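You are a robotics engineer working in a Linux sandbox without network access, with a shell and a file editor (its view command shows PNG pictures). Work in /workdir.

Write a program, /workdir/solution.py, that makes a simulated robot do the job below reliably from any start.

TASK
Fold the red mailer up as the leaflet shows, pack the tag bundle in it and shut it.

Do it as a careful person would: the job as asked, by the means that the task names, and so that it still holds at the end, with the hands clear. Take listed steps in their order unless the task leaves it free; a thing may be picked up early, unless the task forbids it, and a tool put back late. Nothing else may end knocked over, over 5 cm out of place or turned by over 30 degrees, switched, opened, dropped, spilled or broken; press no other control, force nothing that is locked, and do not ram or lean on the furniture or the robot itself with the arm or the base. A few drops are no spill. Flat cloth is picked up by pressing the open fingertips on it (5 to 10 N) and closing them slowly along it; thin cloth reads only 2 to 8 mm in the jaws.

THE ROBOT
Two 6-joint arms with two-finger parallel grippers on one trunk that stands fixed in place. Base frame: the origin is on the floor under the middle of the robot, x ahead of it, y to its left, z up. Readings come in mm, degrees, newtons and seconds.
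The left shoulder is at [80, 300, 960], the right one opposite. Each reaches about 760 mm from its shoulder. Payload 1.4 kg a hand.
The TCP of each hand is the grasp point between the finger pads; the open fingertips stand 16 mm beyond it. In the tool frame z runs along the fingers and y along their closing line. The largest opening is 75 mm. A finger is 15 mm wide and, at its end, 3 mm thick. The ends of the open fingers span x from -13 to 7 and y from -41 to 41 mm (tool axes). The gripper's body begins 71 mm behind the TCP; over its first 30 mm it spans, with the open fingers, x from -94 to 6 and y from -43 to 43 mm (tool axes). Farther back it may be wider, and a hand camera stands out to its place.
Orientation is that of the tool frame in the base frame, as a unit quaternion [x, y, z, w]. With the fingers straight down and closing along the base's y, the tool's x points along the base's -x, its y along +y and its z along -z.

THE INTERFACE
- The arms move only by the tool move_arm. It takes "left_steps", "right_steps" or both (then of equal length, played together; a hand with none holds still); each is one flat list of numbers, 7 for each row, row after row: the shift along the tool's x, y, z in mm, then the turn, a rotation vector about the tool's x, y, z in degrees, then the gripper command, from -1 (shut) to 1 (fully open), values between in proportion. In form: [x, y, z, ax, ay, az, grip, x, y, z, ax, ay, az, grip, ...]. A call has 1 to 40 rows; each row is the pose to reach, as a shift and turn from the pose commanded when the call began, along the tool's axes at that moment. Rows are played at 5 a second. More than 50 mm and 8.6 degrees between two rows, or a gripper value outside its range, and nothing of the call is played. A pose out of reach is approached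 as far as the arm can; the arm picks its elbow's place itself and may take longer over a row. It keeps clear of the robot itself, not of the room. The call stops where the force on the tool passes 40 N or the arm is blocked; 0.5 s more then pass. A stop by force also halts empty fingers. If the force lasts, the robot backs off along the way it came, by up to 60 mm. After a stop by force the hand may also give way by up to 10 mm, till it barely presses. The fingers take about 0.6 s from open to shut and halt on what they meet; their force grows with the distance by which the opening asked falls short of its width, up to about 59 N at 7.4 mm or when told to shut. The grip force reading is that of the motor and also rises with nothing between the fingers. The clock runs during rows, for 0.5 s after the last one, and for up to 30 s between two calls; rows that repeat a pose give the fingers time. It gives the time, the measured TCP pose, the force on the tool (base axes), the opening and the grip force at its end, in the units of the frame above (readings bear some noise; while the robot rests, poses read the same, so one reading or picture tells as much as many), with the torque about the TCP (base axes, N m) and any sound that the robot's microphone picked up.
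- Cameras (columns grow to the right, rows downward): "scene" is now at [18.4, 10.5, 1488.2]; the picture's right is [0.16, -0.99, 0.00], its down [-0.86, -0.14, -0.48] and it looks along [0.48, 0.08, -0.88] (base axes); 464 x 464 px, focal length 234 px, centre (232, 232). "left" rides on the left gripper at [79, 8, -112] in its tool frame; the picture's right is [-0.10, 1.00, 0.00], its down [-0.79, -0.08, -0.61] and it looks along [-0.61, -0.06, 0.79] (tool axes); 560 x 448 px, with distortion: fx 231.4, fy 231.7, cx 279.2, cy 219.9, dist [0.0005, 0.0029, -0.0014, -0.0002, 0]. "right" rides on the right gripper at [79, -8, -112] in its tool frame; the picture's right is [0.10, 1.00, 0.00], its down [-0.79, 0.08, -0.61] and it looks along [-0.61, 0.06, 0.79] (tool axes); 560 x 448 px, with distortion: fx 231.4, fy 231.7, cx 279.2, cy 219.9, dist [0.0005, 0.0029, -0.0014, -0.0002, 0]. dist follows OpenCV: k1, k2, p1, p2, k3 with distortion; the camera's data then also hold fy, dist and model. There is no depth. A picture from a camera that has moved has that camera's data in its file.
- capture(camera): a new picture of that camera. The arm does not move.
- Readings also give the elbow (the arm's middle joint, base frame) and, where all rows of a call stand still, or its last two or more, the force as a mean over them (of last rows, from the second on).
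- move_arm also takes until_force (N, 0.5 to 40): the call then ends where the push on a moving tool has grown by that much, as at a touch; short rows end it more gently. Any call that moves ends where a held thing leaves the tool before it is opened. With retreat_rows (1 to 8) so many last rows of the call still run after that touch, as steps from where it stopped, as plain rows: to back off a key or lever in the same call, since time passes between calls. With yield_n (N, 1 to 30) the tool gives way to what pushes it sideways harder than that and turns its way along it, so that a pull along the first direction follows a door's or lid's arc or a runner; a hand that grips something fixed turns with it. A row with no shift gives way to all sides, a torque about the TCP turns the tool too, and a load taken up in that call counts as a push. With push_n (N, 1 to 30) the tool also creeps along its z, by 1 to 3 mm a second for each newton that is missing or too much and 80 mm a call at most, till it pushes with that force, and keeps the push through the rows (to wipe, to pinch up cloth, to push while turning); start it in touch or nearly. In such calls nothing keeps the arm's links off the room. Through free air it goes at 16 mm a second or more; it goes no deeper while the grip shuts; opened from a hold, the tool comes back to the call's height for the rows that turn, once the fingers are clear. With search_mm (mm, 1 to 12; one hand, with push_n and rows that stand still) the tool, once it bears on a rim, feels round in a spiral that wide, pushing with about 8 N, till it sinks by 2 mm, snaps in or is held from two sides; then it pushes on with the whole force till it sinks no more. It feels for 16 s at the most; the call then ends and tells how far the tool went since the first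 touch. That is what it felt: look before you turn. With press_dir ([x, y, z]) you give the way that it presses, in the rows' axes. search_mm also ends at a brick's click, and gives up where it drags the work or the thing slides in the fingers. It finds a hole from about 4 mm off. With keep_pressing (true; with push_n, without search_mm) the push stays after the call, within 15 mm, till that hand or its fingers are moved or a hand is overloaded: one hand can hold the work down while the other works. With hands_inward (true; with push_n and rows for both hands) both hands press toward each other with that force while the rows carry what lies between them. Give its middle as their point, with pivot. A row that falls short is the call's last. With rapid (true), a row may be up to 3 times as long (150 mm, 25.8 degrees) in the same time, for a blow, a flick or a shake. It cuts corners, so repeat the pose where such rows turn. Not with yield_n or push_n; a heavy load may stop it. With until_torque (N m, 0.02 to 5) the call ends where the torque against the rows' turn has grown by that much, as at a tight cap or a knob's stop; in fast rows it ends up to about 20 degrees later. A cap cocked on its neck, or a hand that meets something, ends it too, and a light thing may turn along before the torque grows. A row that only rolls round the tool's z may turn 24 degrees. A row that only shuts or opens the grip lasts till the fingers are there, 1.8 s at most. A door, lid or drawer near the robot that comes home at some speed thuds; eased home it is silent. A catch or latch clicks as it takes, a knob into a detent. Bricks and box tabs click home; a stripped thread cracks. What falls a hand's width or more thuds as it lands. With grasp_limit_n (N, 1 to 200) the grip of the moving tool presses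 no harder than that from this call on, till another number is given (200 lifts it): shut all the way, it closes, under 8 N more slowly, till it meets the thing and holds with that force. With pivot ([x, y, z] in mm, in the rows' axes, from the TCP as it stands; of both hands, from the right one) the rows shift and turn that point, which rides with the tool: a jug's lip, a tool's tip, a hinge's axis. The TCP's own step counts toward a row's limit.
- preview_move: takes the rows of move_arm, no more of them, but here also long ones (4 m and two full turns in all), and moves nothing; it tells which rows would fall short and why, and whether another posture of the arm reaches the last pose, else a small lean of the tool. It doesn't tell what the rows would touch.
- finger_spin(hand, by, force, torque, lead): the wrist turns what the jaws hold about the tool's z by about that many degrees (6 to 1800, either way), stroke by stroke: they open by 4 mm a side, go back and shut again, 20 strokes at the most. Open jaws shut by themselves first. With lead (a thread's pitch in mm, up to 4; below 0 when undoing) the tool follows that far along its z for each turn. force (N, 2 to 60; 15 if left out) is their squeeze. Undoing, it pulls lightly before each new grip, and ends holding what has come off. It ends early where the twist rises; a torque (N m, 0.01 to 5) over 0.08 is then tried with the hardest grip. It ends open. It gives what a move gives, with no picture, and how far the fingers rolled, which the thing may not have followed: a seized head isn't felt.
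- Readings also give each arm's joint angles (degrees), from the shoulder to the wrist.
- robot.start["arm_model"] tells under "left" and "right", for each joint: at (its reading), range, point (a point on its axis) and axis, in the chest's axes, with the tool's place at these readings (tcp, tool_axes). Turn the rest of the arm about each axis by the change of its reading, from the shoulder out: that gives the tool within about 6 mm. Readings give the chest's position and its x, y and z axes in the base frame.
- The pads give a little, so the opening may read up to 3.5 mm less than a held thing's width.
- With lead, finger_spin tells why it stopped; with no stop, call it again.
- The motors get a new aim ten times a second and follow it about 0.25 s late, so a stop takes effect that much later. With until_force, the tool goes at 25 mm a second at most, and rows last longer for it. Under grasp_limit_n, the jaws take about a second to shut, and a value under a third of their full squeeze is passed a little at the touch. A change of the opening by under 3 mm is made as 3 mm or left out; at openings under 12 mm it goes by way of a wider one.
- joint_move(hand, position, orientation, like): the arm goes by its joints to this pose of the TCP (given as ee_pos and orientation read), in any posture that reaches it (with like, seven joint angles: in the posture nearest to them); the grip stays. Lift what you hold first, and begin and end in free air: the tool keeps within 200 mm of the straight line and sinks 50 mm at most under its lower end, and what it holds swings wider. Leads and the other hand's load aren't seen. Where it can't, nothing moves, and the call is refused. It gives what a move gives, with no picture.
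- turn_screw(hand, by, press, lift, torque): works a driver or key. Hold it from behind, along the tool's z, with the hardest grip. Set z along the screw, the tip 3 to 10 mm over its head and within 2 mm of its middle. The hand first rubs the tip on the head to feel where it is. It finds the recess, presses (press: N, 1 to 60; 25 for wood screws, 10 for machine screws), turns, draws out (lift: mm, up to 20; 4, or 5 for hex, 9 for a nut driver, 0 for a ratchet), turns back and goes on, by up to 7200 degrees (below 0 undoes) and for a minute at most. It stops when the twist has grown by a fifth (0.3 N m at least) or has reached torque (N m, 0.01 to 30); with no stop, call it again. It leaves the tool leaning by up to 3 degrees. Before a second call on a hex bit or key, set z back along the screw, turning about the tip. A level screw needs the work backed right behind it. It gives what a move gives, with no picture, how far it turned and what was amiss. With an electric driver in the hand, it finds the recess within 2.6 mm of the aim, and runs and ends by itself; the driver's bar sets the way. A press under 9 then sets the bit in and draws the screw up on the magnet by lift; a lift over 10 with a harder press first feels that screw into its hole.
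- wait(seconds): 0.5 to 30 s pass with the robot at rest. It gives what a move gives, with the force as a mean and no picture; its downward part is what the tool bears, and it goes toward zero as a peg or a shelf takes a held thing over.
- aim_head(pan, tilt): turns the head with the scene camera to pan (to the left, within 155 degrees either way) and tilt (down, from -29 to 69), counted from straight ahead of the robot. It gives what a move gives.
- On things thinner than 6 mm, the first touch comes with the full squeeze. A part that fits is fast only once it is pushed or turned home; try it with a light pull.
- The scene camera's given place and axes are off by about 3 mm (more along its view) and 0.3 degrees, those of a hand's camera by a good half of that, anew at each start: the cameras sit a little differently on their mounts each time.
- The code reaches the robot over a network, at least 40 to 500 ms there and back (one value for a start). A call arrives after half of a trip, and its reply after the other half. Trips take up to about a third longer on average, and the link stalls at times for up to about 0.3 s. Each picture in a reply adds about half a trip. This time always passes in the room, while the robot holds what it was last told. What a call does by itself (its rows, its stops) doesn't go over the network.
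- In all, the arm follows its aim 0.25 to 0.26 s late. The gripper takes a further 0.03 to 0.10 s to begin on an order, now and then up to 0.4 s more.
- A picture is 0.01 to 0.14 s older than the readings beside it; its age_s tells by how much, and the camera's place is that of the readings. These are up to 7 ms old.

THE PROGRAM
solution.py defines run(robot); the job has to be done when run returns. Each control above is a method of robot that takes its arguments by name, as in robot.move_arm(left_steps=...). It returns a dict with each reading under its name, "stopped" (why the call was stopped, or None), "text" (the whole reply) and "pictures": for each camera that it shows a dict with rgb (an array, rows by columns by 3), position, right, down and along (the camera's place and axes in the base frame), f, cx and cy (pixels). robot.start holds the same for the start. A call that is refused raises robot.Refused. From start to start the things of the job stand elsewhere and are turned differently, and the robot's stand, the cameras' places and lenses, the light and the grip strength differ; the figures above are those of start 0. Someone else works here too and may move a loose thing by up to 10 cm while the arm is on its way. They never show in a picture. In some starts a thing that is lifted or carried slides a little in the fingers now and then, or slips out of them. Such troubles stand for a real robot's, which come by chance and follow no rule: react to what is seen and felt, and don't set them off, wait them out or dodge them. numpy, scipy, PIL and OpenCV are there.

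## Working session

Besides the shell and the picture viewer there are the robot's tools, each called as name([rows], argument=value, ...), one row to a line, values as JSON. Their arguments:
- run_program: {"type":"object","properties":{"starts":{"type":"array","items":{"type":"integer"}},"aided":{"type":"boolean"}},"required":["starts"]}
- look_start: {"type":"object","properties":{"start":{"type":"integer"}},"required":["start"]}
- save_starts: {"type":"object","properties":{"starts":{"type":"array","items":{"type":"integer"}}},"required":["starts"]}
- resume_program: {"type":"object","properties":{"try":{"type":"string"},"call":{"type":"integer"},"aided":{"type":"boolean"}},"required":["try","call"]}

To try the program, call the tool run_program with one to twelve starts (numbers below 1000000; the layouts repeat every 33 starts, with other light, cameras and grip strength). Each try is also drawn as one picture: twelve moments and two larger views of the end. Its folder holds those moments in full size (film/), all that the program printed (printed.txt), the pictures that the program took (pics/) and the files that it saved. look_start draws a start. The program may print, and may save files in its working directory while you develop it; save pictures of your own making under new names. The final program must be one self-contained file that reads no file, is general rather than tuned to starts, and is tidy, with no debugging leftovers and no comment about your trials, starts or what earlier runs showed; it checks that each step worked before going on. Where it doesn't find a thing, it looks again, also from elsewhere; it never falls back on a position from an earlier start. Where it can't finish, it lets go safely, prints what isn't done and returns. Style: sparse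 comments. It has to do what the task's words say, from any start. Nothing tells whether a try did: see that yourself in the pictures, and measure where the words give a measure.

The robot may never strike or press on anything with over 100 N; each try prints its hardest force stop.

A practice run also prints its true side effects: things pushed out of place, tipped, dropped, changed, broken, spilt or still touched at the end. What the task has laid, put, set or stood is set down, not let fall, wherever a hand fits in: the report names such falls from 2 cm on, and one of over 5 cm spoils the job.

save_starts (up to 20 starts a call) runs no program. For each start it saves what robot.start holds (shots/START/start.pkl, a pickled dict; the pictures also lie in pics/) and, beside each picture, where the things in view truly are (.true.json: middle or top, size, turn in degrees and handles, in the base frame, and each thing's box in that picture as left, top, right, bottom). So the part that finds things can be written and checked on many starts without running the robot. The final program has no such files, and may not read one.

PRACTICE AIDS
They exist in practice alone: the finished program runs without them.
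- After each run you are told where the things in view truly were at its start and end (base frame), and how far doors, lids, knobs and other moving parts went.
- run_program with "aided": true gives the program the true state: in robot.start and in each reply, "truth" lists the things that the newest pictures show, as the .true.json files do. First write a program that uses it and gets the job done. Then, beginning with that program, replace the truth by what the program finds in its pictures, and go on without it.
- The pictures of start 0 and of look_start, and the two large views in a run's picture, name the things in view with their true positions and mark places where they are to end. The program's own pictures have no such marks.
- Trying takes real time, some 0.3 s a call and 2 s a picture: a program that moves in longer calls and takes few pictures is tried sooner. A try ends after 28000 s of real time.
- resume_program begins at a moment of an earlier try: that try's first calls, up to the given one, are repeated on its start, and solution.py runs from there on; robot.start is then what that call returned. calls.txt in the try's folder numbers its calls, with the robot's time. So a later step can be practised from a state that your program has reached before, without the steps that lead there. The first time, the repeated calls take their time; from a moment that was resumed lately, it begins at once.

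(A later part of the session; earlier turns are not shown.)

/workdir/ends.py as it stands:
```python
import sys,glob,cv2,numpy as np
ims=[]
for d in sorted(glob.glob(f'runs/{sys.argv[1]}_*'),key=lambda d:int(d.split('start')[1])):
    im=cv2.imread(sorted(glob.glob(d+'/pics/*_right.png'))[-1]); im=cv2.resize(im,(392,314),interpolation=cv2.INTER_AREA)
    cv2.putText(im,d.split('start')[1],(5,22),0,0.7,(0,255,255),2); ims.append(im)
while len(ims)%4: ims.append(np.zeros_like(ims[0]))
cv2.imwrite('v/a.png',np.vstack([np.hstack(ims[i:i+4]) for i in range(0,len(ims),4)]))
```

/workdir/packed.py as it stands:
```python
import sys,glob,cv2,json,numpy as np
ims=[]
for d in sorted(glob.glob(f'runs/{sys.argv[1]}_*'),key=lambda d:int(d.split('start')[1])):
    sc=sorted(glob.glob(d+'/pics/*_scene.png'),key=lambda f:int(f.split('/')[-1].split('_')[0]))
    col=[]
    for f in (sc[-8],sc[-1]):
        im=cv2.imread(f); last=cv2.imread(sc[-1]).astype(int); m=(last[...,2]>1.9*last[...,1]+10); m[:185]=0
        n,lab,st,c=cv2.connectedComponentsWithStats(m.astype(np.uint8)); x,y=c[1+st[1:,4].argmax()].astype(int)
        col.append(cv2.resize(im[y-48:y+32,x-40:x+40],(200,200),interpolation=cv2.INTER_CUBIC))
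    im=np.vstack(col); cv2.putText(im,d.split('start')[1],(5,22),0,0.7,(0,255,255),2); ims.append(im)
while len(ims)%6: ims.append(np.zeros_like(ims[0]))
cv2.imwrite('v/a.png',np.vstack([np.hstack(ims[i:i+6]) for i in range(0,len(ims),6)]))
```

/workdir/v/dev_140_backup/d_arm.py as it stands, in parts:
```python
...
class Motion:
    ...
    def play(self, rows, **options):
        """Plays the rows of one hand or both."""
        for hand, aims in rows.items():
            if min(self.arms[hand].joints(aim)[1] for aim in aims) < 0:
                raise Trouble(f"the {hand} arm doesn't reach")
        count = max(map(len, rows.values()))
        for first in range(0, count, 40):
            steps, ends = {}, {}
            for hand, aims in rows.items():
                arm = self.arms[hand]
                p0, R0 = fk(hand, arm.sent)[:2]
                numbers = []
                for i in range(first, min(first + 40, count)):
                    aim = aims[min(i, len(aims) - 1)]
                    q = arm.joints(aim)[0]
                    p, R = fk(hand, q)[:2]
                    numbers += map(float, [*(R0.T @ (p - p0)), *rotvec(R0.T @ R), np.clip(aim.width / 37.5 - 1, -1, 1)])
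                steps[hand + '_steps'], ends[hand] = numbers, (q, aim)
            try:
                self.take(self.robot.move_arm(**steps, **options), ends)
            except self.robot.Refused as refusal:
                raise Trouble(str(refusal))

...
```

run_program(starts=[3202,3239,3273,3307,3344,3380,3415,3450,3488,3524,3560,3596])

```text
start 3202: the program ran to its end; ended at 755 s after 407 calls; force stops 0; side effects: none; picture: runs/141_start3202/film.png
truly, at the start (base frame, mm): red mailer middle [489.0, 232.0, 741.0], turned -101.0 degrees; tag bundle middle [594.0, -22.0, 751.0], turned -15.0 degrees; red mailer inside top [493.0, 231.0, 742.0], turned -101.0 degrees; red mailer left front ear middle [441.0, 341.0, 741.0], turned to -0.0 degrees (shut 90.0, open 0.0); red mailer front wall middle [421.0, 245.0, 741.0], turned to 0.0 degrees (shut 90.0, open 0.0); red mailer left outer wall middle [509.0, 334.0, 741.0], turned to -0.0 degrees (shut 90.0, open 0.0); red mailer left wall top middle [514.0, 360.0, 741.0], turned to -0.0 degrees (shut 90.0, open 0.0); red mailer left inner wall middle [519.0, 384.0, 741.0], turned to 0.0 degrees (shut 90.0, open 0.0); red mailer right front ear middle [403.0, 149.0, 741.0], turned to -0.0 degrees (shut 90.0, open 0.0); red mailer left back ear middle [574.0, 315.0, 741.0], turned to 0.0 degrees (shut 90.0, open 0.0); red mailer back wall middle [557.0, 218.0, 741.0], turned to -0.0 degrees (shut 90.0, open 0.0); red mailer right outer wall middle [469.0, 129.0, 741.0], turned to -0.0 degrees (shut 90.0, open 0.0); red mailer right wall top middle [464.0, 104.0, 741.0], turned to -0.0 degrees (shut 90.0, open 0.0); red mailer left lid wing middle [643.0, 292.0, 741.0], turned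 to 0.0 degrees (shut 90.0, open 0.0); red mailer right back ear middle [536.0, 123.0, 741.0], turned to 0.0 degrees (shut 90.0, open 0.0); red mailer right inner wall middle [459.0, 79.0, 741.0], turned to 0.0 degrees (shut 90.0, open 0.0)
truly, at the end (base frame, mm): red mailer inside top [424.0, 78.0, 742.0], turned -88.0 degrees; red mailer left wall top middle [417.0, 157.0, 788.0], turned to 92.3 degrees (shut 90.0, open 0.0); red mailer left outer wall middle [417.0, 159.0, 765.0], turned to 89.4 degrees (shut 90.0, open 0.0); red mailer left lid wing middle [417.0, 151.0, 769.0], turned to 88.7 degrees (shut 90.0, open 0.0); red mailer left inner wall middle [417.0, 154.0, 765.0], turned to 86.8 degrees (shut 90.0, open 0.0)
truly, parts that move: red mailer left front ear turns from 90 (shut) to 0 (open) degrees: -0 at the start, -0.7 to 95.5 on the way, 89.4 at the end; red mailer front wall turns from 90 (shut) to 0 (open) degrees: 0 at the start, 0 to 89.5 on the way, 89.1 at the end; red mailer left outer wall turns from 90 (shut) to 0 (open) degrees: -0 at the start, -0.1 to 90.6 on the way, 89.4 at the end; red mailer left wall top turns from 90 (shut) to 0 (open) degrees: -0 at the start, -0 to 103.2 on the way, 92.3 at the end; red mailer left inner wall turns from 90 (shut) to 0 (open) degrees: 0 at the start, 0 to 113.3 on the way, 86.8 at the end; red mailer right front ear turns from 90 (shut) to 0 (open) degrees: -0 at the start, -0.7 to 90.9 on the way, 90.1 at the end; red mailer left back ear turns from 90 (shut) to 0 (open) degrees: 0 at the start, -3.1 to 95.7 on the way, 89.4 at the end; red mailer back wall turns from 90 (shut) to 0 (open) degrees: -0 at the start, -0.1 to 139.7 on the way, 91.4 at the end
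The mailer is packed and shut.

start 3239: the program ran to its end; ended at 801 s after 436 calls; force stops 0; side effects: none; picture: runs/141_start3239/film.png
truly, at the start (base frame, mm): red mailer middle [536.0, 289.0, 741.0], turned 25.0 degrees; tag bundle middle [541.0, 38.0, 751.0], turned 135.0 degrees; red mailer inside top [534.0, 292.0, 742.0], turned 25.0 degrees; red mailer left back ear middle [419.0, 309.0, 741.0], turned to 0.0 degrees (shut 90.0, open 0.0); red mailer left inner wall middle [395.0, 223.0, 741.0], turned to -0.0 degrees (shut 90.0, open 0.0); red mailer left lid wing middle [396.0, 377.0, 741.0], turned to 0.0 degrees (shut 90.0, open 0.0); red mailer left wall top middle [418.0, 234.0, 741.0], turned to -0.0 degrees (shut 90.0, open 0.0); red mailer left outer wall middle [441.0, 245.0, 741.0], turned to -0.0 degrees (shut 90.0, open 0.0); red mailer left front ear middle [476.0, 186.0, 741.0], turned to -0.0 degrees (shut 90.0, open 0.0); red mailer back wall middle [506.0, 352.0, 741.0], turned to -0.0 degrees (shut 90.0, open 0.0); red mailer lid middle [478.0, 414.0, 741.0], turned to -0.0 degrees (shut 90.0, open 0.0); red mailer tuck flap middle [450.0, 473.0, 741.0], turned to -0.0 degrees (shut 90.0, open 0.0); red mailer front wall middle [565.0, 226.0, 741.0], turned to 0.0 degrees (shut 90.0, open 0.0); red mailer right lid wing middle [558.0, 453.0, 741.0], turned to 0.0 degrees (shut 90.0, open 0.0); red mailer right back ear middle [596.0, 391.0, 741.0], turned to 0.0 degrees (shut 90.0, open 0.0); red mailer right outer wall middle [631.0, 333.0, 741.0], turned to -0.0 degrees (shut 90.0, open 0.0)
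truly, at the end (base frame, mm): red mailer inside top [419.0, 102.0, 742.0], turned -86.0 degrees; red mailer left wall top middle [410.0, 181.0, 788.0], turned to 92.4 degrees (shut 90.0, open 0.0); red mailer left outer wall middle [410.0, 183.0, 765.0], turned to 89.4 degrees (shut 90.0, open 0.0); red mailer left inner wall middle [410.0, 178.0, 765.0], turned to 86.7 degrees (shut 90.0, open 0.0); red mailer left lid wing middle [410.0, 174.0, 769.0], turned to 89.6 degrees (shut 90.0, open 0.0)
truly, parts that move: red mailer left back ear turns from 90 (shut) to 0 (open) degrees: 0 at the start, -6.4 to 93.5 on the way, 89.4 at the end; red mailer left inner wall turns from 90 (shut) to 0 (open) degrees: -0 at the start, -0 to 111 on the way, 86.7 at the end; red mailer left lid wing turns from 90 (shut) to 0 (open) degrees: 0 at the start, 0 to 162.1 on the way, 89.6 at the end; red mailer left wall top turns from 90 (shut) to 0 (open) degrees: -0 at the start, -0.1 to 103.3 on the way, 92.4 at the end; red mailer left outer wall turns from 90 (shut) to 0 (open) degrees: -0 at the start, -0.6 to 90.6 on the way, 89.4 at the end; red mailer left front ear turns from 90 (shut) to 0 (open) degrees: -0 at the start, -1 to 93.8 on the way, 89.4 at the end; red mailer back wall turns from 90 (shut) to 0 (open) degrees: -0 at the start, -0.1 to 141.9 on the way, 91.1 at the end; red mailer lid turns from 90 (shut) to 0 (open) degrees: -0 at the start, -46.7 to 91.5 on the way, 91.5 at the end
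The mailer is packed and shut.

start 3273: the program ran to its end; ended at 994 s after 466 calls; force stops 0; side effects: none; picture: runs/141_start3273/film.png
truly, at the start (base frame, mm): red mailer middle [513.0, 269.0, 741.0], turned 49.0 degrees; tag bundle middle [513.0, 0.0, 751.0], turned -33.0 degrees; red mailer inside top [510.0, 271.0, 742.0], turned 49.0 degrees; red mailer left lid wing middle [349.0, 294.0, 741.0], turned to 0.0 degrees (shut 90.0, open 0.0); red mailer tuck flap middle [361.0, 403.0, 741.0], turned to -0.0 degrees (shut 90.0, open 0.0); red mailer lid middle [410.0, 360.0, 741.0], turned to -0.0 degrees (shut 90.0, open 0.0); red mailer left back ear middle [397.0, 240.0, 741.0], turned to 0.0 degrees (shut 90.0, open 0.0); red mailer back wall middle [461.0, 315.0, 741.0], turned to -0.0 degrees (shut 90.0, open 0.0); red mailer right lid wing middle [468.0, 428.0, 741.0], turned to 0.0 degrees (shut 90.0, open 0.0); red mailer left outer wall middle [444.0, 191.0, 741.0], turned to -0.0 degrees (shut 90.0, open 0.0); red mailer right back ear middle [527.0, 387.0, 741.0], turned to 0.0 degrees (shut 90.0, open 0.0); red mailer left wall top middle [427.0, 171.0, 741.0], turned to -0.0 degrees (shut 90.0, open 0.0); red mailer left inner wall middle [410.0, 152.0, 741.0], turned to 0.0 degrees (shut 90.0, open 0.0); red mailer right outer wall middle [582.0, 347.0, 741.0], turned to -0.0 degrees (shut 90.0, open 0.0); red mailer left front ear middle [499.0, 151.0, 741.0], turned to -0.0 degrees (shut 90.0, open 0.0); red mailer front wall middle [565.0, 223.0, 741.0], turned to 0.0 degrees (shut 90.0, open 0.0)
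truly, at the end (base frame, mm): red mailer middle [429.0, 90.0, 741.0], turned -86.0 degrees; tag bundle middle [553.0, -107.0, 751.0], turned 90.0 degrees; red mailer inside top [433.0, 90.0, 742.0], turned -86.0 degrees; red mailer left wall top middle [420.0, 216.0, 752.0], turned to 87.8 degrees (shut 90.0, open 0.0); red mailer left inner wall middle [422.0, 195.0, 764.0], turned to 55.7 degrees (shut 90.0, open 0.0); red mailer left lid wing middle [480.0, 183.0, 833.0], turned to 0.1 degrees (shut 90.0, open 0.0); red mailer left front ear middle [397.0, 168.0, 762.0], turned to 84.8 degrees (shut 90.0, open 0.0); red mailer left outer wall middle [422.0, 194.0, 745.0], turned to 10.0 degrees (shut 90.0, open 0.0); red mailer left back ear middle [450.0, 171.0, 763.0], turned to 84.8 degrees (shut 90.0, open 0.0)
truly, parts that move: red mailer left lid wing turns from 90 (shut) to 0 (open) degrees: 0 at the start, 0 to 0.1 on the way, 0.1 at the end; red mailer tuck flap turns from 90 (shut) to 0 (open) degrees: -0 at the start, -0 to 5.1 on the way, 1 at the end; red mailer lid turns from 90 (shut) to 0 (open) degrees: -0 at the start, -42.9 to 45.8 on the way, -16.3 at the end; red mailer left back ear turns from 90 (shut) to 0 (open) degrees: 0 at the start, -2.1 to 113.6 on the way, 84.8 at the end; red mailer back wall turns from 90 (shut) to 0 (open) degrees: -0 at the start, -0.1 to 138.9 on the way, 90.7 at the end; red mailer right lid wing turns from 90 (shut) to 0 (open) degrees: 0 at the start, -0.1 to 0.1 on the way, -0.1 at the end; red mailer left outer wall turns from 90 (shut) to 0 (open) degrees: -0 at the start, -4.5 to 90.6 on the way, 10 at the end; red mailer right back ear turns from 90 (shut) to 0 (open) degrees: 0 at the start, -2.1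 to 90.1 on the way, 89.5 at the end
Trouble: a side wall's tab doesn't go into its slot
Trouble: a side wall's tab doesn't go into its slot
Trouble: a side wall's tab doesn't go into its slot
Trouble: a side wall's tab doesn't go into its slot
Not done: left side wall, packing the tag bundle, right wing, left wing, shutting the lid

start 3307: the program ran to its end; ended at 780 s after 375 calls; force stops 0; side effects: none; picture: runs/141_start3307/film.png
truly, at the start (base frame, mm): red mailer middle [412.0, -82.0, 741.0], turned -98.0 degrees; tag bundle middle [615.0, -256.0, 751.0], turned 4.0 degrees; red mailer inside top [416.0, -83.0, 742.0], turned -98.0 degrees; red mailer left front ear middle [359.0, 24.0, 741.0], turned to -0.0 degrees (shut 90.0, open 0.0); red mailer front wall middle [344.0, -72.0, 741.0], turned to 0.0 degrees (shut 90.0, open 0.0); red mailer left outer wall middle [427.0, 21.0, 741.0], turned to -0.0 degrees (shut 90.0, open 0.0); red mailer left wall top middle [431.0, 47.0, 741.0], turned to -0.0 degrees (shut 90.0, open 0.0); red mailer left inner wall middle [434.0, 72.0, 741.0], turned to 0.0 degrees (shut 90.0, open 0.0); red mailer right inner wall middle [391.0, -236.0, 741.0], turned to 0.0 degrees (shut 90.0, open 0.0); red mailer right wall top middle [394.0, -211.0, 741.0], turned to -0.0 degrees (shut 90.0, open 0.0); red mailer right front ear middle [332.0, -169.0, 741.0], turned to -0.0 degrees (shut 90.0, open 0.0); red mailer right outer wall middle [398.0, -186.0, 741.0], turned to -0.0 degrees (shut 90.0, open 0.0); red mailer left back ear middle [493.0, 5.0, 741.0], turned to 0.0 degrees (shut 90.0, open 0.0); red mailer right back ear middle [466.0, -188.0, 741.0], turned to 0.0 degrees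 (shut 90.0, open 0.0); red mailer back wall middle [481.0, -92.0, 741.0], turned to -0.0 degrees (shut 90.0, open 0.0); red mailer right lid wing middle [538.0, -190.0, 741.0], turned to 0.0 degrees (shut 90.0, open 0.0)
truly, at the end (base frame, mm): red mailer inside top [406.0, 78.0, 742.0], turned -85.0 degrees; red mailer left wall top middle [396.0, 156.0, 788.0], turned to 92.3 degrees (shut 90.0, open 0.0); red mailer left outer wall middle [396.0, 159.0, 765.0], turned to 89.4 degrees (shut 90.0, open 0.0); red mailer left inner wall middle [396.0, 153.0, 765.0], turned to 86.8 degrees (shut 90.0, open 0.0); red mailer left lid wing middle [396.0, 150.0, 769.0], turned to 91.0 degrees (shut 90.0, open 0.0)
truly, parts that move: red mailer left front ear turns from 90 (shut) to 0 (open) degrees: -0 at the start, -1.1 to 95.5 on the way, 89.4 at the end; red mailer front wall turns from 90 (shut) to 0 (open) degrees: 0 at the start, 0 to 91.6 on the way, 89.2 at the end; red mailer left outer wall turns from 90 (shut) to 0 (open) degrees: -0 at the start, -0 to 90.6 on the way, 89.4 at the end; red mailer left wall top turns from 90 (shut) to 0 (open) degrees: -0 at the start, -0 to 103.1 on the way, 92.3 at the end; red mailer left inner wall turns from 90 (shut) to 0 (open) degrees: 0 at the start, 0 to 115.1 on the way, 86.8 at the end; red mailer right inner wall turns from 90 (shut) to 0 (open) degrees: 0 at the start, 0 to 112.4 on the way, 86.5 at the end; red mailer right wall top turns from 90 (shut) to 0 (open) degrees: -0 at the start, -0 to 103 on the way, 92.6 at the end; red mailer right front ear turns from 90 (shut) to 0 (open) degrees: -0 at the start, -1.1 to 90.2 on the way, 89.7 at the end
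The mailer is packed and shut.

start 3344: the program ran to its end; ended at 797 s after 363 calls; force stops 0; side effects: none; picture: runs/141_start3344/film.png
truly, at the start (base frame, mm): red mailer middle [410.0, -9.0, 741.0], turned -77.0 degrees; tag bundle middle [531.0, -178.0, 751.0], turned 91.0 degrees; red mailer inside top [414.0, -8.0, 742.0], turned -77.0 degrees; red mailer left front ear middle [323.0, 72.0, 741.0], turned to -0.0 degrees (shut 90.0, open 0.0); red mailer left outer wall middle [388.0, 93.0, 741.0], turned to -0.0 degrees (shut 90.0, open 0.0); red mailer left wall top middle [382.0, 118.0, 741.0], turned to -0.0 degrees (shut 90.0, open 0.0); red mailer left inner wall middle [376.0, 143.0, 741.0], turned to 0.0 degrees (shut 90.0, open 0.0); red mailer front wall middle [343.0, -24.0, 741.0], turned to 0.0 degrees (shut 90.0, open 0.0); red mailer left back ear middle [455.0, 101.0, 741.0], turned to 0.0 degrees (shut 90.0, open 0.0); red mailer back wall middle [478.0, 6.0, 741.0], turned to -0.0 degrees (shut 90.0, open 0.0); red mailer left lid wing middle [527.0, 109.0, 741.0], turned to 0.0 degrees (shut 90.0, open 0.0); red mailer right front ear middle [365.0, -119.0, 741.0], turned to -0.0 degrees (shut 90.0, open 0.0); red mailer right outer wall middle [433.0, -111.0, 741.0], turned to -0.0 degrees (shut 90.0, open 0.0); red mailer lid middle [545.0, 21.0, 741.0], turned to -0.0 degrees (shut 90.0, open 0.0); red mailer right back ear middle [498.0, -90.0, 741.0], turned to 0.0 degrees (shut 90.0, open 0.0); red mailer right wall top middle [439.0, -136.0, 741.0], turned to -0.0 degrees (shut 90.0, open 0.0)
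truly, at the end (base frame, mm): red mailer inside top [412.0, 74.0, 742.0], turned -88.0 degrees; red mailer left wall top middle [405.0, 153.0, 788.0], turned to 92.0 degrees (shut 90.0, open 0.0); red mailer left outer wall middle [405.0, 155.0, 765.0], turned to 89.4 degrees (shut 90.0, open 0.0); red mailer left inner wall middle [405.0, 150.0, 765.0], turned to 87.1 degrees (shut 90.0, open 0.0); red mailer left lid wing middle [404.0, 147.0, 769.0], turned to 90.4 degrees (shut 90.0, open 0.0)
truly, parts that move: red mailer left front ear turns from 90 (shut) to 0 (open) degrees: -0 at the start, -1.2 to 95.6 on the way, 89.4 at the end; red mailer left outer wall turns from 90 (shut) to 0 (open) degrees: -0 at the start, -0.1 to 90.6 on the way, 89.4 at the end; red mailer left wall top turns from 90 (shut) to 0 (open) degrees: -0 at the start, -0 to 103 on the way, 92 at the end; red mailer left inner wall turns from 90 (shut) to 0 (open) degrees: 0 at the start, 0 to 114 on the way, 87.1 at the end; red mailer front wall turns from 90 (shut) to 0 (open) degrees: 0 at the start, 0 to 91.3 on the way, 89.3 at the end; red mailer left back ear turns from 90 (shut) to 0 (open) degrees: 0 at the start, -3.4 to 92.1 on the way, 89.4 at the end; red mailer back wall turns from 90 (shut) to 0 (open) degrees: -0 at the start, -0 to 139.8 on the way, 91.2 at the end; red mailer left lid wing turns from 90 (shut) to 0 (open) degrees: 0 at the start, 0 to 159.4 on the way, 90.4 at the end
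The mailer is packed and shut.

start 3380: the program ran to its end; ended at 773 s after 426 calls; force stops 0; side effects: none; picture: runs/141_start3380/film.png
truly, at the start (base frame, mm): red mailer middle [459.0, 168.0, 741.0], turned -108.0 degrees; tag bundle middle [534.0, -122.0, 751.0], turned 154.0 degrees; red mailer inside top [463.0, 167.0, 742.0], turned -108.0 degrees; red mailer front wall middle [393.0, 189.0, 741.0], turned to 0.0 degrees (shut 90.0, open 0.0); red mailer right front ear middle [365.0, 95.0, 741.0], turned to -0.0 degrees (shut 90.0, open 0.0); red mailer left front ear middle [424.0, 282.0, 741.0], turned to -0.0 degrees (shut 90.0, open 0.0); red mailer right outer wall middle [428.0, 69.0, 741.0], turned to -0.0 degrees (shut 90.0, open 0.0); red mailer left outer wall middle [491.0, 268.0, 741.0], turned to -0.0 degrees (shut 90.0, open 0.0); red mailer right wall top middle [420.0, 44.0, 741.0], turned to -0.0 degrees (shut 90.0, open 0.0); red mailer left wall top middle [499.0, 293.0, 741.0], turned to -0.0 degrees (shut 90.0, open 0.0); red mailer back wall middle [526.0, 147.0, 741.0], turned to -0.0 degrees (shut 90.0, open 0.0); red mailer right inner wall middle [412.0, 20.0, 741.0], turned to 0.0 degrees (shut 90.0, open 0.0); red mailer left inner wall middle [506.0, 316.0, 741.0], turned to 0.0 degrees (shut 90.0, open 0.0); red mailer right back ear middle [494.0, 55.0, 741.0], turned to 0.0 degrees (shut 90.0, open 0.0); red mailer left back ear middle [553.0, 241.0, 741.0], turned to 0.0 degrees (shut 90.0, open 0.0); red mailer lid middle [591.0, 127.0, 741.0], turned to -0.0 degrees (shut 90.0, open 0.0)
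truly, at the end (base frame, mm): red mailer inside top [406.0, 76.0, 742.0], turned -88.0 degrees; red mailer left wall top middle [399.0, 154.0, 788.0], turned to 92.7 degrees (shut 90.0, open 0.0); red mailer left outer wall middle [399.0, 156.0, 765.0], turned to 89.4 degrees (shut 90.0, open 0.0); red mailer left inner wall middle [399.0, 151.0, 765.0], turned to 86.4 degrees (shut 90.0, open 0.0); red mailer left lid wing middle [399.0, 147.0, 769.0], turned to 91.3 degrees (shut 90.0, open 0.0)
truly, parts that move: red mailer front wall turns from 90 (shut) to 0 (open) degrees: 0 at the start, 0 to 92.5 on the way, 89.2 at the end; red mailer right front ear turns from 90 (shut) to 0 (open) degrees: -0 at the start, -1.3 to 91.6 on the way, 91.3 at the end; red mailer left front ear turns from 90 (shut) to 0 (open) degrees: -0 at the start, -1.3 to 99 on the way, 89.4 at the end; red mailer right outer wall turns from 90 (shut) to 0 (open) degrees: -0 at the start, -2.5 to 90.7 on the way, 89.4 at the end; red mailer left outer wall turns from 90 (shut) to 0 (open) degrees: -0 at the start, -0.1 to 90.6 on the way, 89.4 at the end; red mailer right wall top turns from 90 (shut) to 0 (open) degrees: -0 at the start, -0 to 102.6 on the way, 92.9 at the end; red mailer left wall top turns from 90 (shut) to 0 (open) degrees: -0 at the start, -0 to 101.6 on the way, 92.7 at the end; red mailer back wall turns from 90 (shut) to 0 (open) degrees: -0 at the start, -0 to 139.9 on the way, 91.3 at the end
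The mailer is packed and shut.

start 3415: the program ran to its end; ended at 784 s after 364 calls; force stops 0; side effects: none; picture: runs/141_start3415/film.png
truly, at the start (base frame, mm): red mailer middle [486.0, 150.0, 741.0], turned 4.0 degrees; tag bundle middle [503.0, -116.0, 751.0], turned 162.0 degrees; red mailer inside top [486.0, 154.0, 742.0], turned 4.0 degrees; red mailer left back ear middle [384.0, 211.0, 741.0], turned to 0.0 degrees (shut 90.0, open 0.0); red mailer left wall top middle [356.0, 142.0, 741.0], turned to -0.0 degrees (shut 90.0, open 0.0); red mailer left inner wall middle [331.0, 140.0, 741.0], turned to 0.0 degrees (shut 90.0, open 0.0); red mailer left outer wall middle [382.0, 143.0, 741.0], turned to -0.0 degrees (shut 90.0, open 0.0); red mailer left lid wing middle [388.0, 284.0, 741.0], turned to 0.0 degrees (shut 90.0, open 0.0); red mailer left front ear middle [393.0, 76.0, 741.0], turned to -0.0 degrees (shut 90.0, open 0.0); red mailer back wall middle [482.0, 220.0, 741.0], turned to -0.0 degrees (shut 90.0, open 0.0); red mailer lid middle [477.0, 288.0, 741.0], turned to -0.0 degrees (shut 90.0, open 0.0); red mailer front wall middle [491.0, 81.0, 741.0], turned to 0.0 degrees (shut 90.0, open 0.0); red mailer tuck flap middle [473.0, 353.0, 741.0], turned to -0.0 degrees (shut 90.0, open 0.0); red mailer right back ear middle [580.0, 224.0, 741.0], turned to 0.0 degrees (shut 90.0, open 0.0); red mailer right lid wing middle [566.0, 295.0, 741.0], turned to 0.0 degrees (shut 90.0, open 0.0); red mailer right outer wall middle [591.0, 157.0, 741.0], turned to -0.0 degrees (shut 90.0, open 0.0)
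truly, at the end (base frame, mm): red mailer inside top [403.0, 76.0, 742.0], turned -86.0 degrees; red mailer left wall top middle [394.0, 155.0, 788.0], turned to 92.4 degrees (shut 90.0, open 0.0); red mailer left outer wall middle [394.0, 157.0, 765.0], turned to 89.4 degrees (shut 90.0, open 0.0); red mailer left inner wall middle [394.0, 152.0, 765.0], turned to 86.7 degrees (shut 90.0, open 0.0); red mailer left lid wing middle [394.0, 148.0, 769.0], turned to 90.5 degrees (shut 90.0, open 0.0)
truly, parts that move: red mailer left back ear turns from 90 (shut) to 0 (open) degrees: 0 at the start, -2.8 to 90.1 on the way, 89.4 at the end; red mailer left wall top turns from 90 (shut) to 0 (open) degrees: -0 at the start, -0 to 103.2 on the way, 92.4 at the end; red mailer left inner wall turns from 90 (shut) to 0 (open) degrees: 0 at the start, 0 to 112 on the way, 86.7 at the end; red mailer left outer wall turns from 90 (shut) to 0 (open) degrees: -0 at the start, -0.1 to 90.6 on the way, 89.4 at the end; red mailer left lid wing turns from 90 (shut) to 0 (open) degrees: 0 at the start, 0 to 159.6 on the way, 90.5 at the end; red mailer left front ear turns from 90 (shut) to 0 (open) degrees: -0 at the start, -1.2 to 93.7 on the way, 89.4 at the end; red mailer back wall turns from 90 (shut) to 0 (open) degrees: -0 at the start, -0.1 to 139.6 on the way, 91.5 at the end; red mailer lid turns from 90 (shut) to 0 (open) degrees: -0 at the start, -44.3 to 91.1 on the way, 91.1 at the end
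The mailer is packed and shut.

start 3450: the program ran to its end; ended at 781 s after 411 calls; force stops 0; side effects: none; picture: runs/141_start3450/film.png
truly, at the start (base frame, mm): red mailer middle [477.0, 133.0, 741.0], turned -86.0 degrees; tag bundle middle [647.0, -98.0, 751.0], turned 128.0 degrees; red mailer inside top [481.0, 133.0, 742.0], turned -86.0 degrees; red mailer left front ear middle [403.0, 226.0, 741.0], turned to -0.0 degrees (shut 90.0, open 0.0); red mailer front wall middle [409.0, 128.0, 741.0], turned to 0.0 degrees (shut 90.0, open 0.0); red mailer left outer wall middle [471.0, 237.0, 741.0], turned to -0.0 degrees (shut 90.0, open 0.0); red mailer left wall top middle [469.0, 263.0, 741.0], turned to -0.0 degrees (shut 90.0, open 0.0); red mailer left inner wall middle [467.0, 288.0, 741.0], turned to 0.0 degrees (shut 90.0, open 0.0); red mailer left back ear middle [539.0, 235.0, 741.0], turned to 0.0 degrees (shut 90.0, open 0.0); red mailer right front ear middle [416.0, 31.0, 741.0], turned to -0.0 degrees (shut 90.0, open 0.0); red mailer back wall middle [547.0, 137.0, 741.0], turned to -0.0 degrees (shut 90.0, open 0.0); red mailer right outer wall middle [484.0, 28.0, 741.0], turned to -0.0 degrees (shut 90.0, open 0.0); red mailer right wall top middle [486.0, 3.0, 741.0], turned to -0.0 degrees (shut 90.0, open 0.0); red mailer left lid wing middle [611.0, 231.0, 741.0], turned to 0.0 degrees (shut 90.0, open 0.0); red mailer right back ear middle [552.0, 40.0, 741.0], turned to 0.0 degrees (shut 90.0, open 0.0); red mailer right inner wall middle [488.0, -22.0, 741.0], turned to 0.0 degrees (shut 90.0, open 0.0)
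truly, at the end (base frame, mm): red mailer inside top [419.0, 75.0, 742.0], turned -88.0 degrees; red mailer left wall top middle [412.0, 154.0, 788.0], turned to 93.7 degrees (shut 90.0, open 0.0); red mailer left outer wall middle [412.0, 156.0, 765.0], turned to 89.4 degrees (shut 90.0, open 0.0); red mailer left lid wing middle [412.0, 148.0, 769.0], turned to 88.7 degrees (shut 90.0, open 0.0); red mailer left inner wall middle [412.0, 151.0, 765.0], turned to 85.4 degrees (shut 90.0, open 0.0)
truly, parts that move: red mailer left front ear turns from 90 (shut) to 0 (open) degrees: -0 at the start, -0.6 to 92.2 on the way, 89.4 at the end; red mailer front wall turns from 90 (shut) to 0 (open) degrees: 0 at the start, 0 to 89.5 on the way, 89 at the end; red mailer left outer wall turns from 90 (shut) to 0 (open) degrees: -0 at the start, -0.1 to 90.6 on the way, 89.4 at the end; red mailer left wall top turns from 90 (shut) to 0 (open) degrees: -0 at the start, -0 to 103.5 on the way, 93.7 at the end; red mailer left inner wall turns from 90 (shut) to 0 (open) degrees: 0 at the start, 0 to 110.5 on the way, 85.4 at the end; red mailer left back ear turns from 90 (shut) to 0 (open) degrees: 0 at the start, -2.6 to 91.1 on the way, 89.4 at the end; red mailer right front ear turns from 90 (shut) to 0 (open) degrees: -0 at the start, -0.6 to 92.1 on the way, 90.1 at the end; red mailer back wall turns from 90 (shut) to 0 (open) degrees: -0 at the start, -0.1 to 139.3 on the way, 91.5 at the end
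The mailer is packed and shut.

start 3488: the program ran to its end; ended at 807 s after 406 calls; force stops 0; side effects: none; picture: runs/141_start3488/film.png
truly, at the start (base frame, mm): red mailer middle [500.0, 230.0, 741.0], turned -139.0 degrees; tag bundle middle [678.0, -84.0, 751.0], turned 133.0 degrees; red mailer inside top [502.0, 227.0, 742.0], turned -139.0 degrees; red mailer right front ear middle [381.0, 217.0, 741.0], turned to -0.0 degrees (shut 90.0, open 0.0); red mailer front wall middle [454.0, 282.0, 741.0], turned to 0.0 degrees (shut 90.0, open 0.0); red mailer right outer wall middle [421.0, 161.0, 741.0], turned to -0.0 degrees (shut 90.0, open 0.0); red mailer right wall top middle [401.0, 144.0, 741.0], turned to -0.0 degrees (shut 90.0, open 0.0); red mailer right inner wall middle [382.0, 128.0, 741.0], turned to -0.0 degrees (shut 90.0, open 0.0); red mailer left front ear middle [529.0, 345.0, 741.0], turned to -0.0 degrees (shut 90.0, open 0.0); red mailer right back ear middle [470.0, 114.0, 741.0], turned to 0.0 degrees (shut 90.0, open 0.0); red mailer back wall middle [545.0, 177.0, 741.0], turned to -0.0 degrees (shut 90.0, open 0.0); red mailer left outer wall middle [579.0, 298.0, 741.0], turned to -0.0 degrees (shut 90.0, open 0.0); red mailer left wall top middle [598.0, 315.0, 741.0], turned to -0.0 degrees (shut 90.0, open 0.0); red mailer left inner wall middle [617.0, 331.0, 741.0], turned to 0.0 degrees (shut 90.0, open 0.0); red mailer left back ear middle [618.0, 243.0, 741.0], turned to 0.0 degrees (shut 90.0, open 0.0); red mailer right lid wing middle [523.0, 66.0, 741.0], turned to 0.0 degrees (shut 90.0, open 0.0)
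truly, at the end (base frame, mm): red mailer inside top [418.0, 80.0, 742.0], turned -87.0 degrees; red mailer left wall top middle [410.0, 159.0, 788.0], turned to 92.5 degrees (shut 90.0, open 0.0); red mailer left outer wall middle [410.0, 161.0, 765.0], turned to 89.4 degrees (shut 90.0, open 0.0); red mailer left inner wall middle [410.0, 156.0, 765.0], turned to 86.6 degrees (shut 90.0, open 0.0); red mailer left lid wing middle [409.0, 153.0, 769.0], turned to 88.7 degrees (shut 90.0, open 0.0)
truly, parts that move: red mailer right front ear turns from 90 (shut) to 0 (open) degrees: -0 at the start, -1.1 to 93.4 on the way, 90.1 at the end; red mailer front wall turns from 90 (shut) to 0 (open) degrees: 0 at the start, 0 to 91.4 on the way, 89.2 at the end; red mailer right outer wall turns from 90 (shut) to 0 (open) degrees: -0 at the start, -3.6 to 90.6 on the way, 89.4 at the end; red mailer right wall top turns from 90 (shut) to 0 (open) degrees: -0 at the start, -0 to 103 on the way, 92.7 at the end; red mailer right inner wall turns from 90 (shut) to 0 (open) degrees: -0 at the start, -0 to 112.3 on the way, 86.4 at the end; red mailer left front ear turns from 90 (shut) to 0 (open) degrees: -0 at the start, -1.1 to 103.7 on the way, 89.4 at the end; red mailer right back ear turns from 90 (shut) to 0 (open) degrees: 0 at the start, -3.6 to 90.6 on the way, 90.6 at the end; red mailer back wall turns from 90 (shut) to 0 (open) degrees: -0 at the start, -0.1 to 140 on the way, 91.3 at the end
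The mailer is packed and shut.

start 3524: the program ran to its end; ended at 742 s after 383 calls; force stops 0; side effects: none; picture: runs/141_start3524/film.png
truly, at the start (base frame, mm): red mailer middle [477.0, 16.0, 741.0], turned 71.0 degrees; tag bundle middle [614.0, -168.0, 751.0], turned -17.0 degrees; red mailer inside top [473.0, 17.0, 742.0], turned 71.0 degrees; red mailer tuck flap middle [285.0, 81.0, 741.0], turned to -0.0 degrees (shut 90.0, open 0.0); red mailer lid middle [347.0, 60.0, 741.0], turned to -0.0 degrees (shut 90.0, open 0.0); red mailer right lid wing middle [374.0, 145.0, 741.0], turned to 0.0 degrees (shut 90.0, open 0.0); red mailer back wall middle [411.0, 38.0, 741.0], turned to -0.0 degrees (shut 90.0, open 0.0); red mailer left lid wing middle [317.0, -24.0, 741.0], turned to 0.0 degrees (shut 90.0, open 0.0); red mailer right back ear middle [444.0, 130.0, 741.0], turned to 0.0 degrees (shut 90.0, open 0.0); red mailer left back ear middle [382.0, -55.0, 741.0], turned to 0.0 degrees (shut 90.0, open 0.0); red mailer right outer wall middle [511.0, 115.0, 741.0], turned to -0.0 degrees (shut 90.0, open 0.0); red mailer right wall top middle [519.0, 139.0, 741.0], turned to -0.0 degrees (shut 90.0, open 0.0); red mailer right inner wall middle [527.0, 163.0, 741.0], turned to -0.0 degrees (shut 90.0, open 0.0); red mailer left outer wall middle [444.0, -83.0, 741.0], turned to -0.0 degrees (shut 90.0, open 0.0); red mailer left wall top middle [435.0, -108.0, 741.0], turned to 0.0 degrees (shut 90.0, open 0.0); red mailer left inner wall middle [427.0, -132.0, 741.0], turned to 0.0 degrees (shut 90.0, open 0.0)
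truly, at the end (base frame, mm): red mailer inside top [410.0, 79.0, 742.0], turned -84.0 degrees; red mailer left wall top middle [398.0, 157.0, 788.0], turned to 92.2 degrees (shut 90.0, open 0.0); red mailer left outer wall middle [398.0, 159.0, 765.0], turned to 89.4 degrees (shut 90.0, open 0.0); red mailer left inner wall middle [398.0, 154.0, 765.0], turned to 86.9 degrees (shut 90.0, open 0.0); red mailer left lid wing middle [398.0, 150.0, 769.0], turned to 90.2 degrees (shut 90.0, open 0.0)
truly, parts that move: red mailer tuck flap turns from 90 (shut) to 0 (open) degrees: -0 at the start, -0 to 129.1 on the way, 88.1 at the end; red mailer lid turns from 90 (shut) to 0 (open) degrees: -0 at the start, -42.9 to 91.3 on the way, 91.3 at the end; red mailer right lid wing turns from 90 (shut) to 0 (open) degrees: 0 at the start, 0 to 159.7 on the way, 90.1 at the end; red mailer back wall turns from 90 (shut) to 0 (open) degrees: -0 at the start, -0 to 138.9 on the way, 91.3 at the end; red mailer left lid wing turns from 90 (shut) to 0 (open) degrees: 0 at the start, 0 to 156.2 on the way, 90.2 at the end; red mailer right back ear turns from 90 (shut) to 0 (open) degrees: 0 at the start, -2.1 to 91.3 on the way, 90.2 at the end; red mailer left back ear turns from 90 (shut) to 0 (open) degrees: 0 at the start, -2 to 94.2 on the way, 89.4 at the end; red mailer right outer wall turns from 90 (shut) to 0 (open) degrees: -0 at the start, -2.7 to 90.6 on the way, 89.4 at the end
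The mailer is packed and shut.

start 3560: the program ran to its end; ended at 731 s after 419 calls; force stops 0; side effects: none; picture: runs/141_start3560/film.png
truly, at the start (base frame, mm): red mailer middle [463.0, 235.0, 741.0], turned 177.0 degrees; tag bundle middle [509.0, -85.0, 751.0], turned 156.0 degrees; red mailer inside top [462.0, 231.0, 742.0], turned 177.0 degrees; red mailer right inner wall middle [307.0, 243.0, 741.0], turned to 0.0 degrees (shut 90.0, open 0.0); red mailer right wall top middle [332.0, 242.0, 741.0], turned to -0.0 degrees (shut 90.0, open 0.0); red mailer right outer wall middle [358.0, 241.0, 741.0], turned to -0.0 degrees (shut 90.0, open 0.0); red mailer right front ear middle [368.0, 308.0, 741.0], turned to -0.0 degrees (shut 90.0, open 0.0); red mailer right back ear middle [361.0, 173.0, 741.0], turned to 0.0 degrees (shut 90.0, open 0.0); red mailer front wall middle [466.0, 304.0, 741.0], turned to 0.0 degrees (shut 90.0, open 0.0); red mailer right lid wing middle [366.0, 101.0, 741.0], turned to 0.0 degrees (shut 90.0, open 0.0); red mailer back wall middle [459.0, 166.0, 741.0], turned to -0.0 degrees (shut 90.0, open 0.0); red mailer lid middle [456.0, 98.0, 741.0], turned to -0.0 degrees (shut 90.0, open 0.0); red mailer left front ear middle [564.0, 298.0, 741.0], turned to -0.0 degrees (shut 90.0, open 0.0); red mailer left outer wall middle [567.0, 230.0, 741.0], turned to -0.0 degrees (shut 90.0, open 0.0); red mailer tuck flap middle [452.0, 32.0, 741.0], turned to -0.0 degrees (shut 90.0, open 0.0); red mailer left back ear middle [557.0, 163.0, 741.0], turned to 0.0 degrees (shut 90.0, open 0.0)
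truly, at the end (base frame, mm): red mailer inside top [399.0, 78.0, 742.0], turned -87.0 degrees; red mailer left wall top middle [391.0, 156.0, 788.0], turned to 92.9 degrees (shut 90.0, open 0.0); red mailer left outer wall middle [391.0, 158.0, 765.0], turned to 89.4 degrees (shut 90.0, open 0.0); red mailer left inner wall middle [391.0, 153.0, 765.0], turned to 86.3 degrees (shut 90.0, open 0.0); red mailer left lid wing middle [391.0, 150.0, 769.0], turned to 88.7 degrees (shut 90.0, open 0.0)
truly, parts that move: red mailer right inner wall turns from 90 (shut) to 0 (open) degrees: 0 at the start, 0 to 108.4 on the way, 84.2 at the end; red mailer right wall top turns from 90 (shut) to 0 (open) degrees: -0 at the start, -0 to 103.3 on the way, 94.9 at the end; red mailer right outer wall turns from 90 (shut) to 0 (open) degrees: -0 at the start, -1.7 to 90.5 on the way, 89.4 at the end; red mailer right front ear turns from 90 (shut) to 0 (open) degrees: -0 at the start, -1.4 to 91.1 on the way, 90.1 at the end; red mailer right back ear turns from 90 (shut) to 0 (open) degrees: 0 at the start, -4.1 to 90.1 on the way, 90 at the end; red mailer front wall turns from 90 (shut) to 0 (open) degrees: 0 at the start, 0 to 89.5 on the way, 89.3 at the end; red mailer right lid wing turns from 90 (shut) to 0 (open) degrees: 0 at the start, -0.5 to 158 on the way, 90.8 at the end; red mailer back wall turns from 90 (shut) to 0 (open) degrees: -0 at the start, -0 to 140.3 on the way, 91.3 at the end
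The mailer is packed and shut.

start 3596: the program ran to its end; ended at 720 s after 368 calls; force stops 0; side effects: none; picture: runs/141_start3596/film.png
truly, at the start (base frame, mm): red mailer middle [454.0, 115.0, 741.0], turned 7.0 degrees; tag bundle middle [408.0, -133.0, 751.0], turned -107.0 degrees; red mailer inside top [453.0, 119.0, 742.0], turned 7.0 degrees; red mailer left back ear middle [348.0, 170.0, 741.0], turned to 0.0 degrees (shut 90.0, open 0.0); red mailer left lid wing middle [348.0, 242.0, 741.0], turned to 0.0 degrees (shut 90.0, open 0.0); red mailer left outer wall middle [350.0, 102.0, 741.0], turned to -0.0 degrees (shut 90.0, open 0.0); red mailer left wall top middle [325.0, 99.0, 741.0], turned to -0.0 degrees (shut 90.0, open 0.0); red mailer back wall middle [445.0, 184.0, 741.0], turned to -0.0 degrees (shut 90.0, open 0.0); red mailer left inner wall middle [300.0, 96.0, 741.0], turned to 0.0 degrees (shut 90.0, open 0.0); red mailer lid middle [437.0, 252.0, 741.0], turned to -0.0 degrees (shut 90.0, open 0.0); red mailer left front ear middle [365.0, 36.0, 741.0], turned to -0.0 degrees (shut 90.0, open 0.0); red mailer tuck flap middle [429.0, 316.0, 741.0], turned to -0.0 degrees (shut 90.0, open 0.0); red mailer front wall middle [463.0, 46.0, 741.0], turned to 0.0 degrees (shut 90.0, open 0.0); red mailer right back ear middle [543.0, 194.0, 741.0], turned to 0.0 degrees (shut 90.0, open 0.0); red mailer right lid wing middle [525.0, 264.0, 741.0], turned to 0.0 degrees (shut 90.0, open 0.0); red mailer right outer wall middle [558.0, 128.0, 741.0], turned to -0.0 degrees (shut 90.0, open 0.0)
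truly, at the end (base frame, mm): red mailer inside top [406.0, 79.0, 742.0], turned -85.0 degrees; red mailer left wall top middle [396.0, 157.0, 788.0], turned to 92.5 degrees (shut 90.0, open 0.0); red mailer left outer wall middle [395.0, 160.0, 765.0], turned to 89.4 degrees (shut 90.0, open 0.0); red mailer left inner wall middle [396.0, 154.0, 765.0], turned to 86.6 degrees (shut 90.0, open 0.0); red mailer left lid wing middle [395.0, 151.0, 769.0], turned to 90.1 degrees (shut 90.0, open 0.0)
truly, parts that move: red mailer left back ear turns from 90 (shut) to 0 (open) degrees: 0 at the start, -3.1 to 91.7 on the way, 89.4 at the end; red mailer left lid wing turns from 90 (shut) to 0 (open) degrees: 0 at the start, 0 to 158.8 on the way, 90.1 at the end; red mailer left outer wall turns from 90 (shut) to 0 (open) degrees: -0 at the start, -0.1 to 90.6 on the way, 89.4 at the end; red mailer left wall top turns from 90 (shut) to 0 (open) degrees: -0 at the start, -0 to 103 on the way, 92.5 at the end; red mailer back wall turns from 90 (shut) to 0 (open) degrees: -0 at the start, -0.1 to 139.8 on the way, 91.5 at the end; red mailer left inner wall turns from 90 (shut) to 0 (open) degrees: 0 at the start, 0 to 112.1 on the way, 86.6 at the end; red mailer lid turns from 90 (shut) to 0 (open) degrees: -0 at the start, -43.9 to 91.2 on the way, 91.2 at the end; red mailer left front ear turns from 90 (shut) to 0 (open) degrees: -0 at the start, -1.3 to 98 on the way, 89.4 at the end
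The mailer is packed and shut.
```

```bash
cd /workdir; python3 packed.py 141; cp v/a.png v/b.png; python3 ends.py 141; python3 -c "
import cv2; a=cv2.imread('v/a.png'); cv2.imwrite('v/a.png',cv2.resize(a,None,fx=0.7,fy=0.7,interpolation=cv2.INTER_AREA))"
```

```text
(no output)
```

View /workdir/v/b.png

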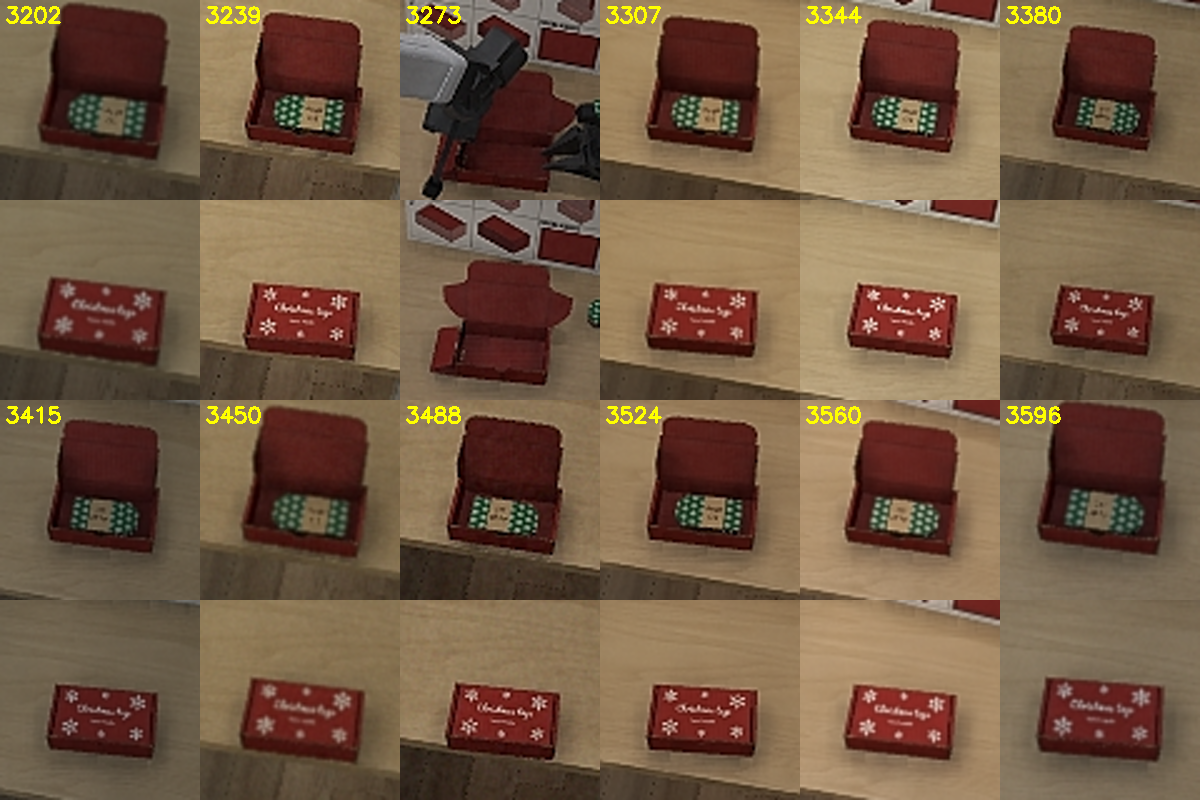

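```bash
cd /workdir; ls runs/141_start3273/pics | grep png | sort -n | awk -F_ '$1>255 && $1<350' | sed 's/.png//' | tr '\n' ' '; sed -n 270,335p runs/141_start3273/calls.txt | sed 's/ s / /; s/move_arm/m/; s/capture/c/' | tr '\n' ';'
```

```text
273_scene 275_scene 276_right 278_scene 279_right 284_scene 285_left 286_right 297_right 298_scene 299_left 300_right 311_right 312_scene 313_left 314_right 325_right 326_scene 327_left 328_right 333_scene 335_scene 336_right 338_scene 339_right 270 578.6 m;271 578.9 c;272 579.5 c;273 580.0 c;274 580.6 c;275 584.7 m;276 591.2 m;277 593.3 m;278 594.6 m;279 596.6 m;280 598.9 m;281 602.6 m;282 604.7 m;283 606.9 m;284 608.4 m;285 608.7 c;286 609.3 c;287 609.8 c;288 610.4 c;289 614.4 m;290 620.9 m;291 623.0 m;292 624.3 m;293 626.9 m;294 629.2 m;295 632.9 m;296 635.0 m;297 637.1 m;298 638.6 m;299 638.9 c;300 639.4 c;301 640.0 c;302 640.5 c;303 644.0 m;304 647.1 m;305 650.2 m;306 654.4 m;307 654.8 c;308 659.5 m;309 659.8 c;310 660.4 c;311 663.4 m;312 663.7 c;313 664.2 c;314 667.7 m;315 674.4 m;316 676.5 m;317 677.7 m;318 680.3 m;319 682.6 m;320 686.3 m;321 688.4 m;322 690.5 m;323 691.9 m;324 692.3 c;325 692.8 c;326 693.4 c;327 693.9 c;328 697.8 m;329 704.3 m;330 706.6 m;331 707.9 m;332 710.5 m;333 712.8 m;334 716.5 m;335 718.7 m;
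```

```bash
cd /workdir && python3 sheet.py 141_start3273 284_scene 285_left 286_right 297_right 298_scene 299_left 300_right 313_left -c 4 -s 0.7; grep -n "def side_lean" -B12 -A22 dev/k_job.py | sed -n 1,50p
```

```text
351-                if first > 60:
352-                    break
353-                self.travel(hand, push(first, 0).shifted(-40 * push(first).R[:, 2]))
354-                self.go(hand, push(first, 0), speed=70)
355-                over = [push(a) for a in np.arange(first + 10, 162, 9)] + [push(162)] * dwell
356-                self.play({hand: over + [push(a, 0) for a in range(150, 60, -14)]})
357-                self.let_go(hand, 50)
358-                self.see({name: 88, wall: 55}, {})
359-        self.release(OTHER[hand])
360-
361-    # ------------------------------------------------------------ side walls
362-
363:    def side_lean(self, s, lean, slant=None):
364-        slant = np.interp(lean, (-20, 0), (slant or self.slant, SLANTS[0]))
365-        return self.box.R @ spin([0, s * lean, 0]) @ spin([slant, 0, 0]) @ frame(-UP, (0, -1, 0))
366-
367-    def side_edge(self, s, angle):
368-        box, R = self.box, self.side_lean(s, 4)
369-        return (Aim(box.at(s * (131 + 47 * cos(angle)), -22, 47 * sin(angle) + 0.2), R, 40, tip=pad(R, box.way(s, 0), 40) + (6, 0, 0)),
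370-                box.way(-s * cos(angle), 0, -sin(angle)))
371-
372-    def side_push(self, s, outer, over, lean=0, width=SHUT, reach=23, share=1.0):
373-        """One finger on the inner wall, which is turned by over against the outer wall."""
374-        box = self.box
375-        bent = box.but(side_angles(s, outer, over / 2, over / 2))
376-        p, R = bent.at(s * (INNER + reach), -6, 0, ('inner', s)), self.side_lean(s, lean)
377-        arms = [box.local(p) - box.local(bent.at(s * u, 0, 0.8, on)) for u, on in ((SIDE, 'bottom'), (130, ('top', s)))]
378-        force = np.linalg.solve([(-a[2], s * a[0]) for a in arms], [moment('outer', outer), moment('top', over / 2)])
379-        force *= share * min(1, 4.5 / max(np.linalg.norm(force), 1e-6))
380-        tip = pad(R, box.way(-s, 0), width + np.interp(outer + over, (170, 200), (5.6, 0))) + (5, 0, 0)
381-        return Aim(p, R, width, box.way(s * force[0], 0, force[1]), tip)
382-
383-    def lift_side(self, s):
384-        for _ in range(6):
385-            if self.box.at(s * END, 0, 0, ('inner', s))[2] > TABLE + 11 or self.box.angles['outer', s] > 30:
```

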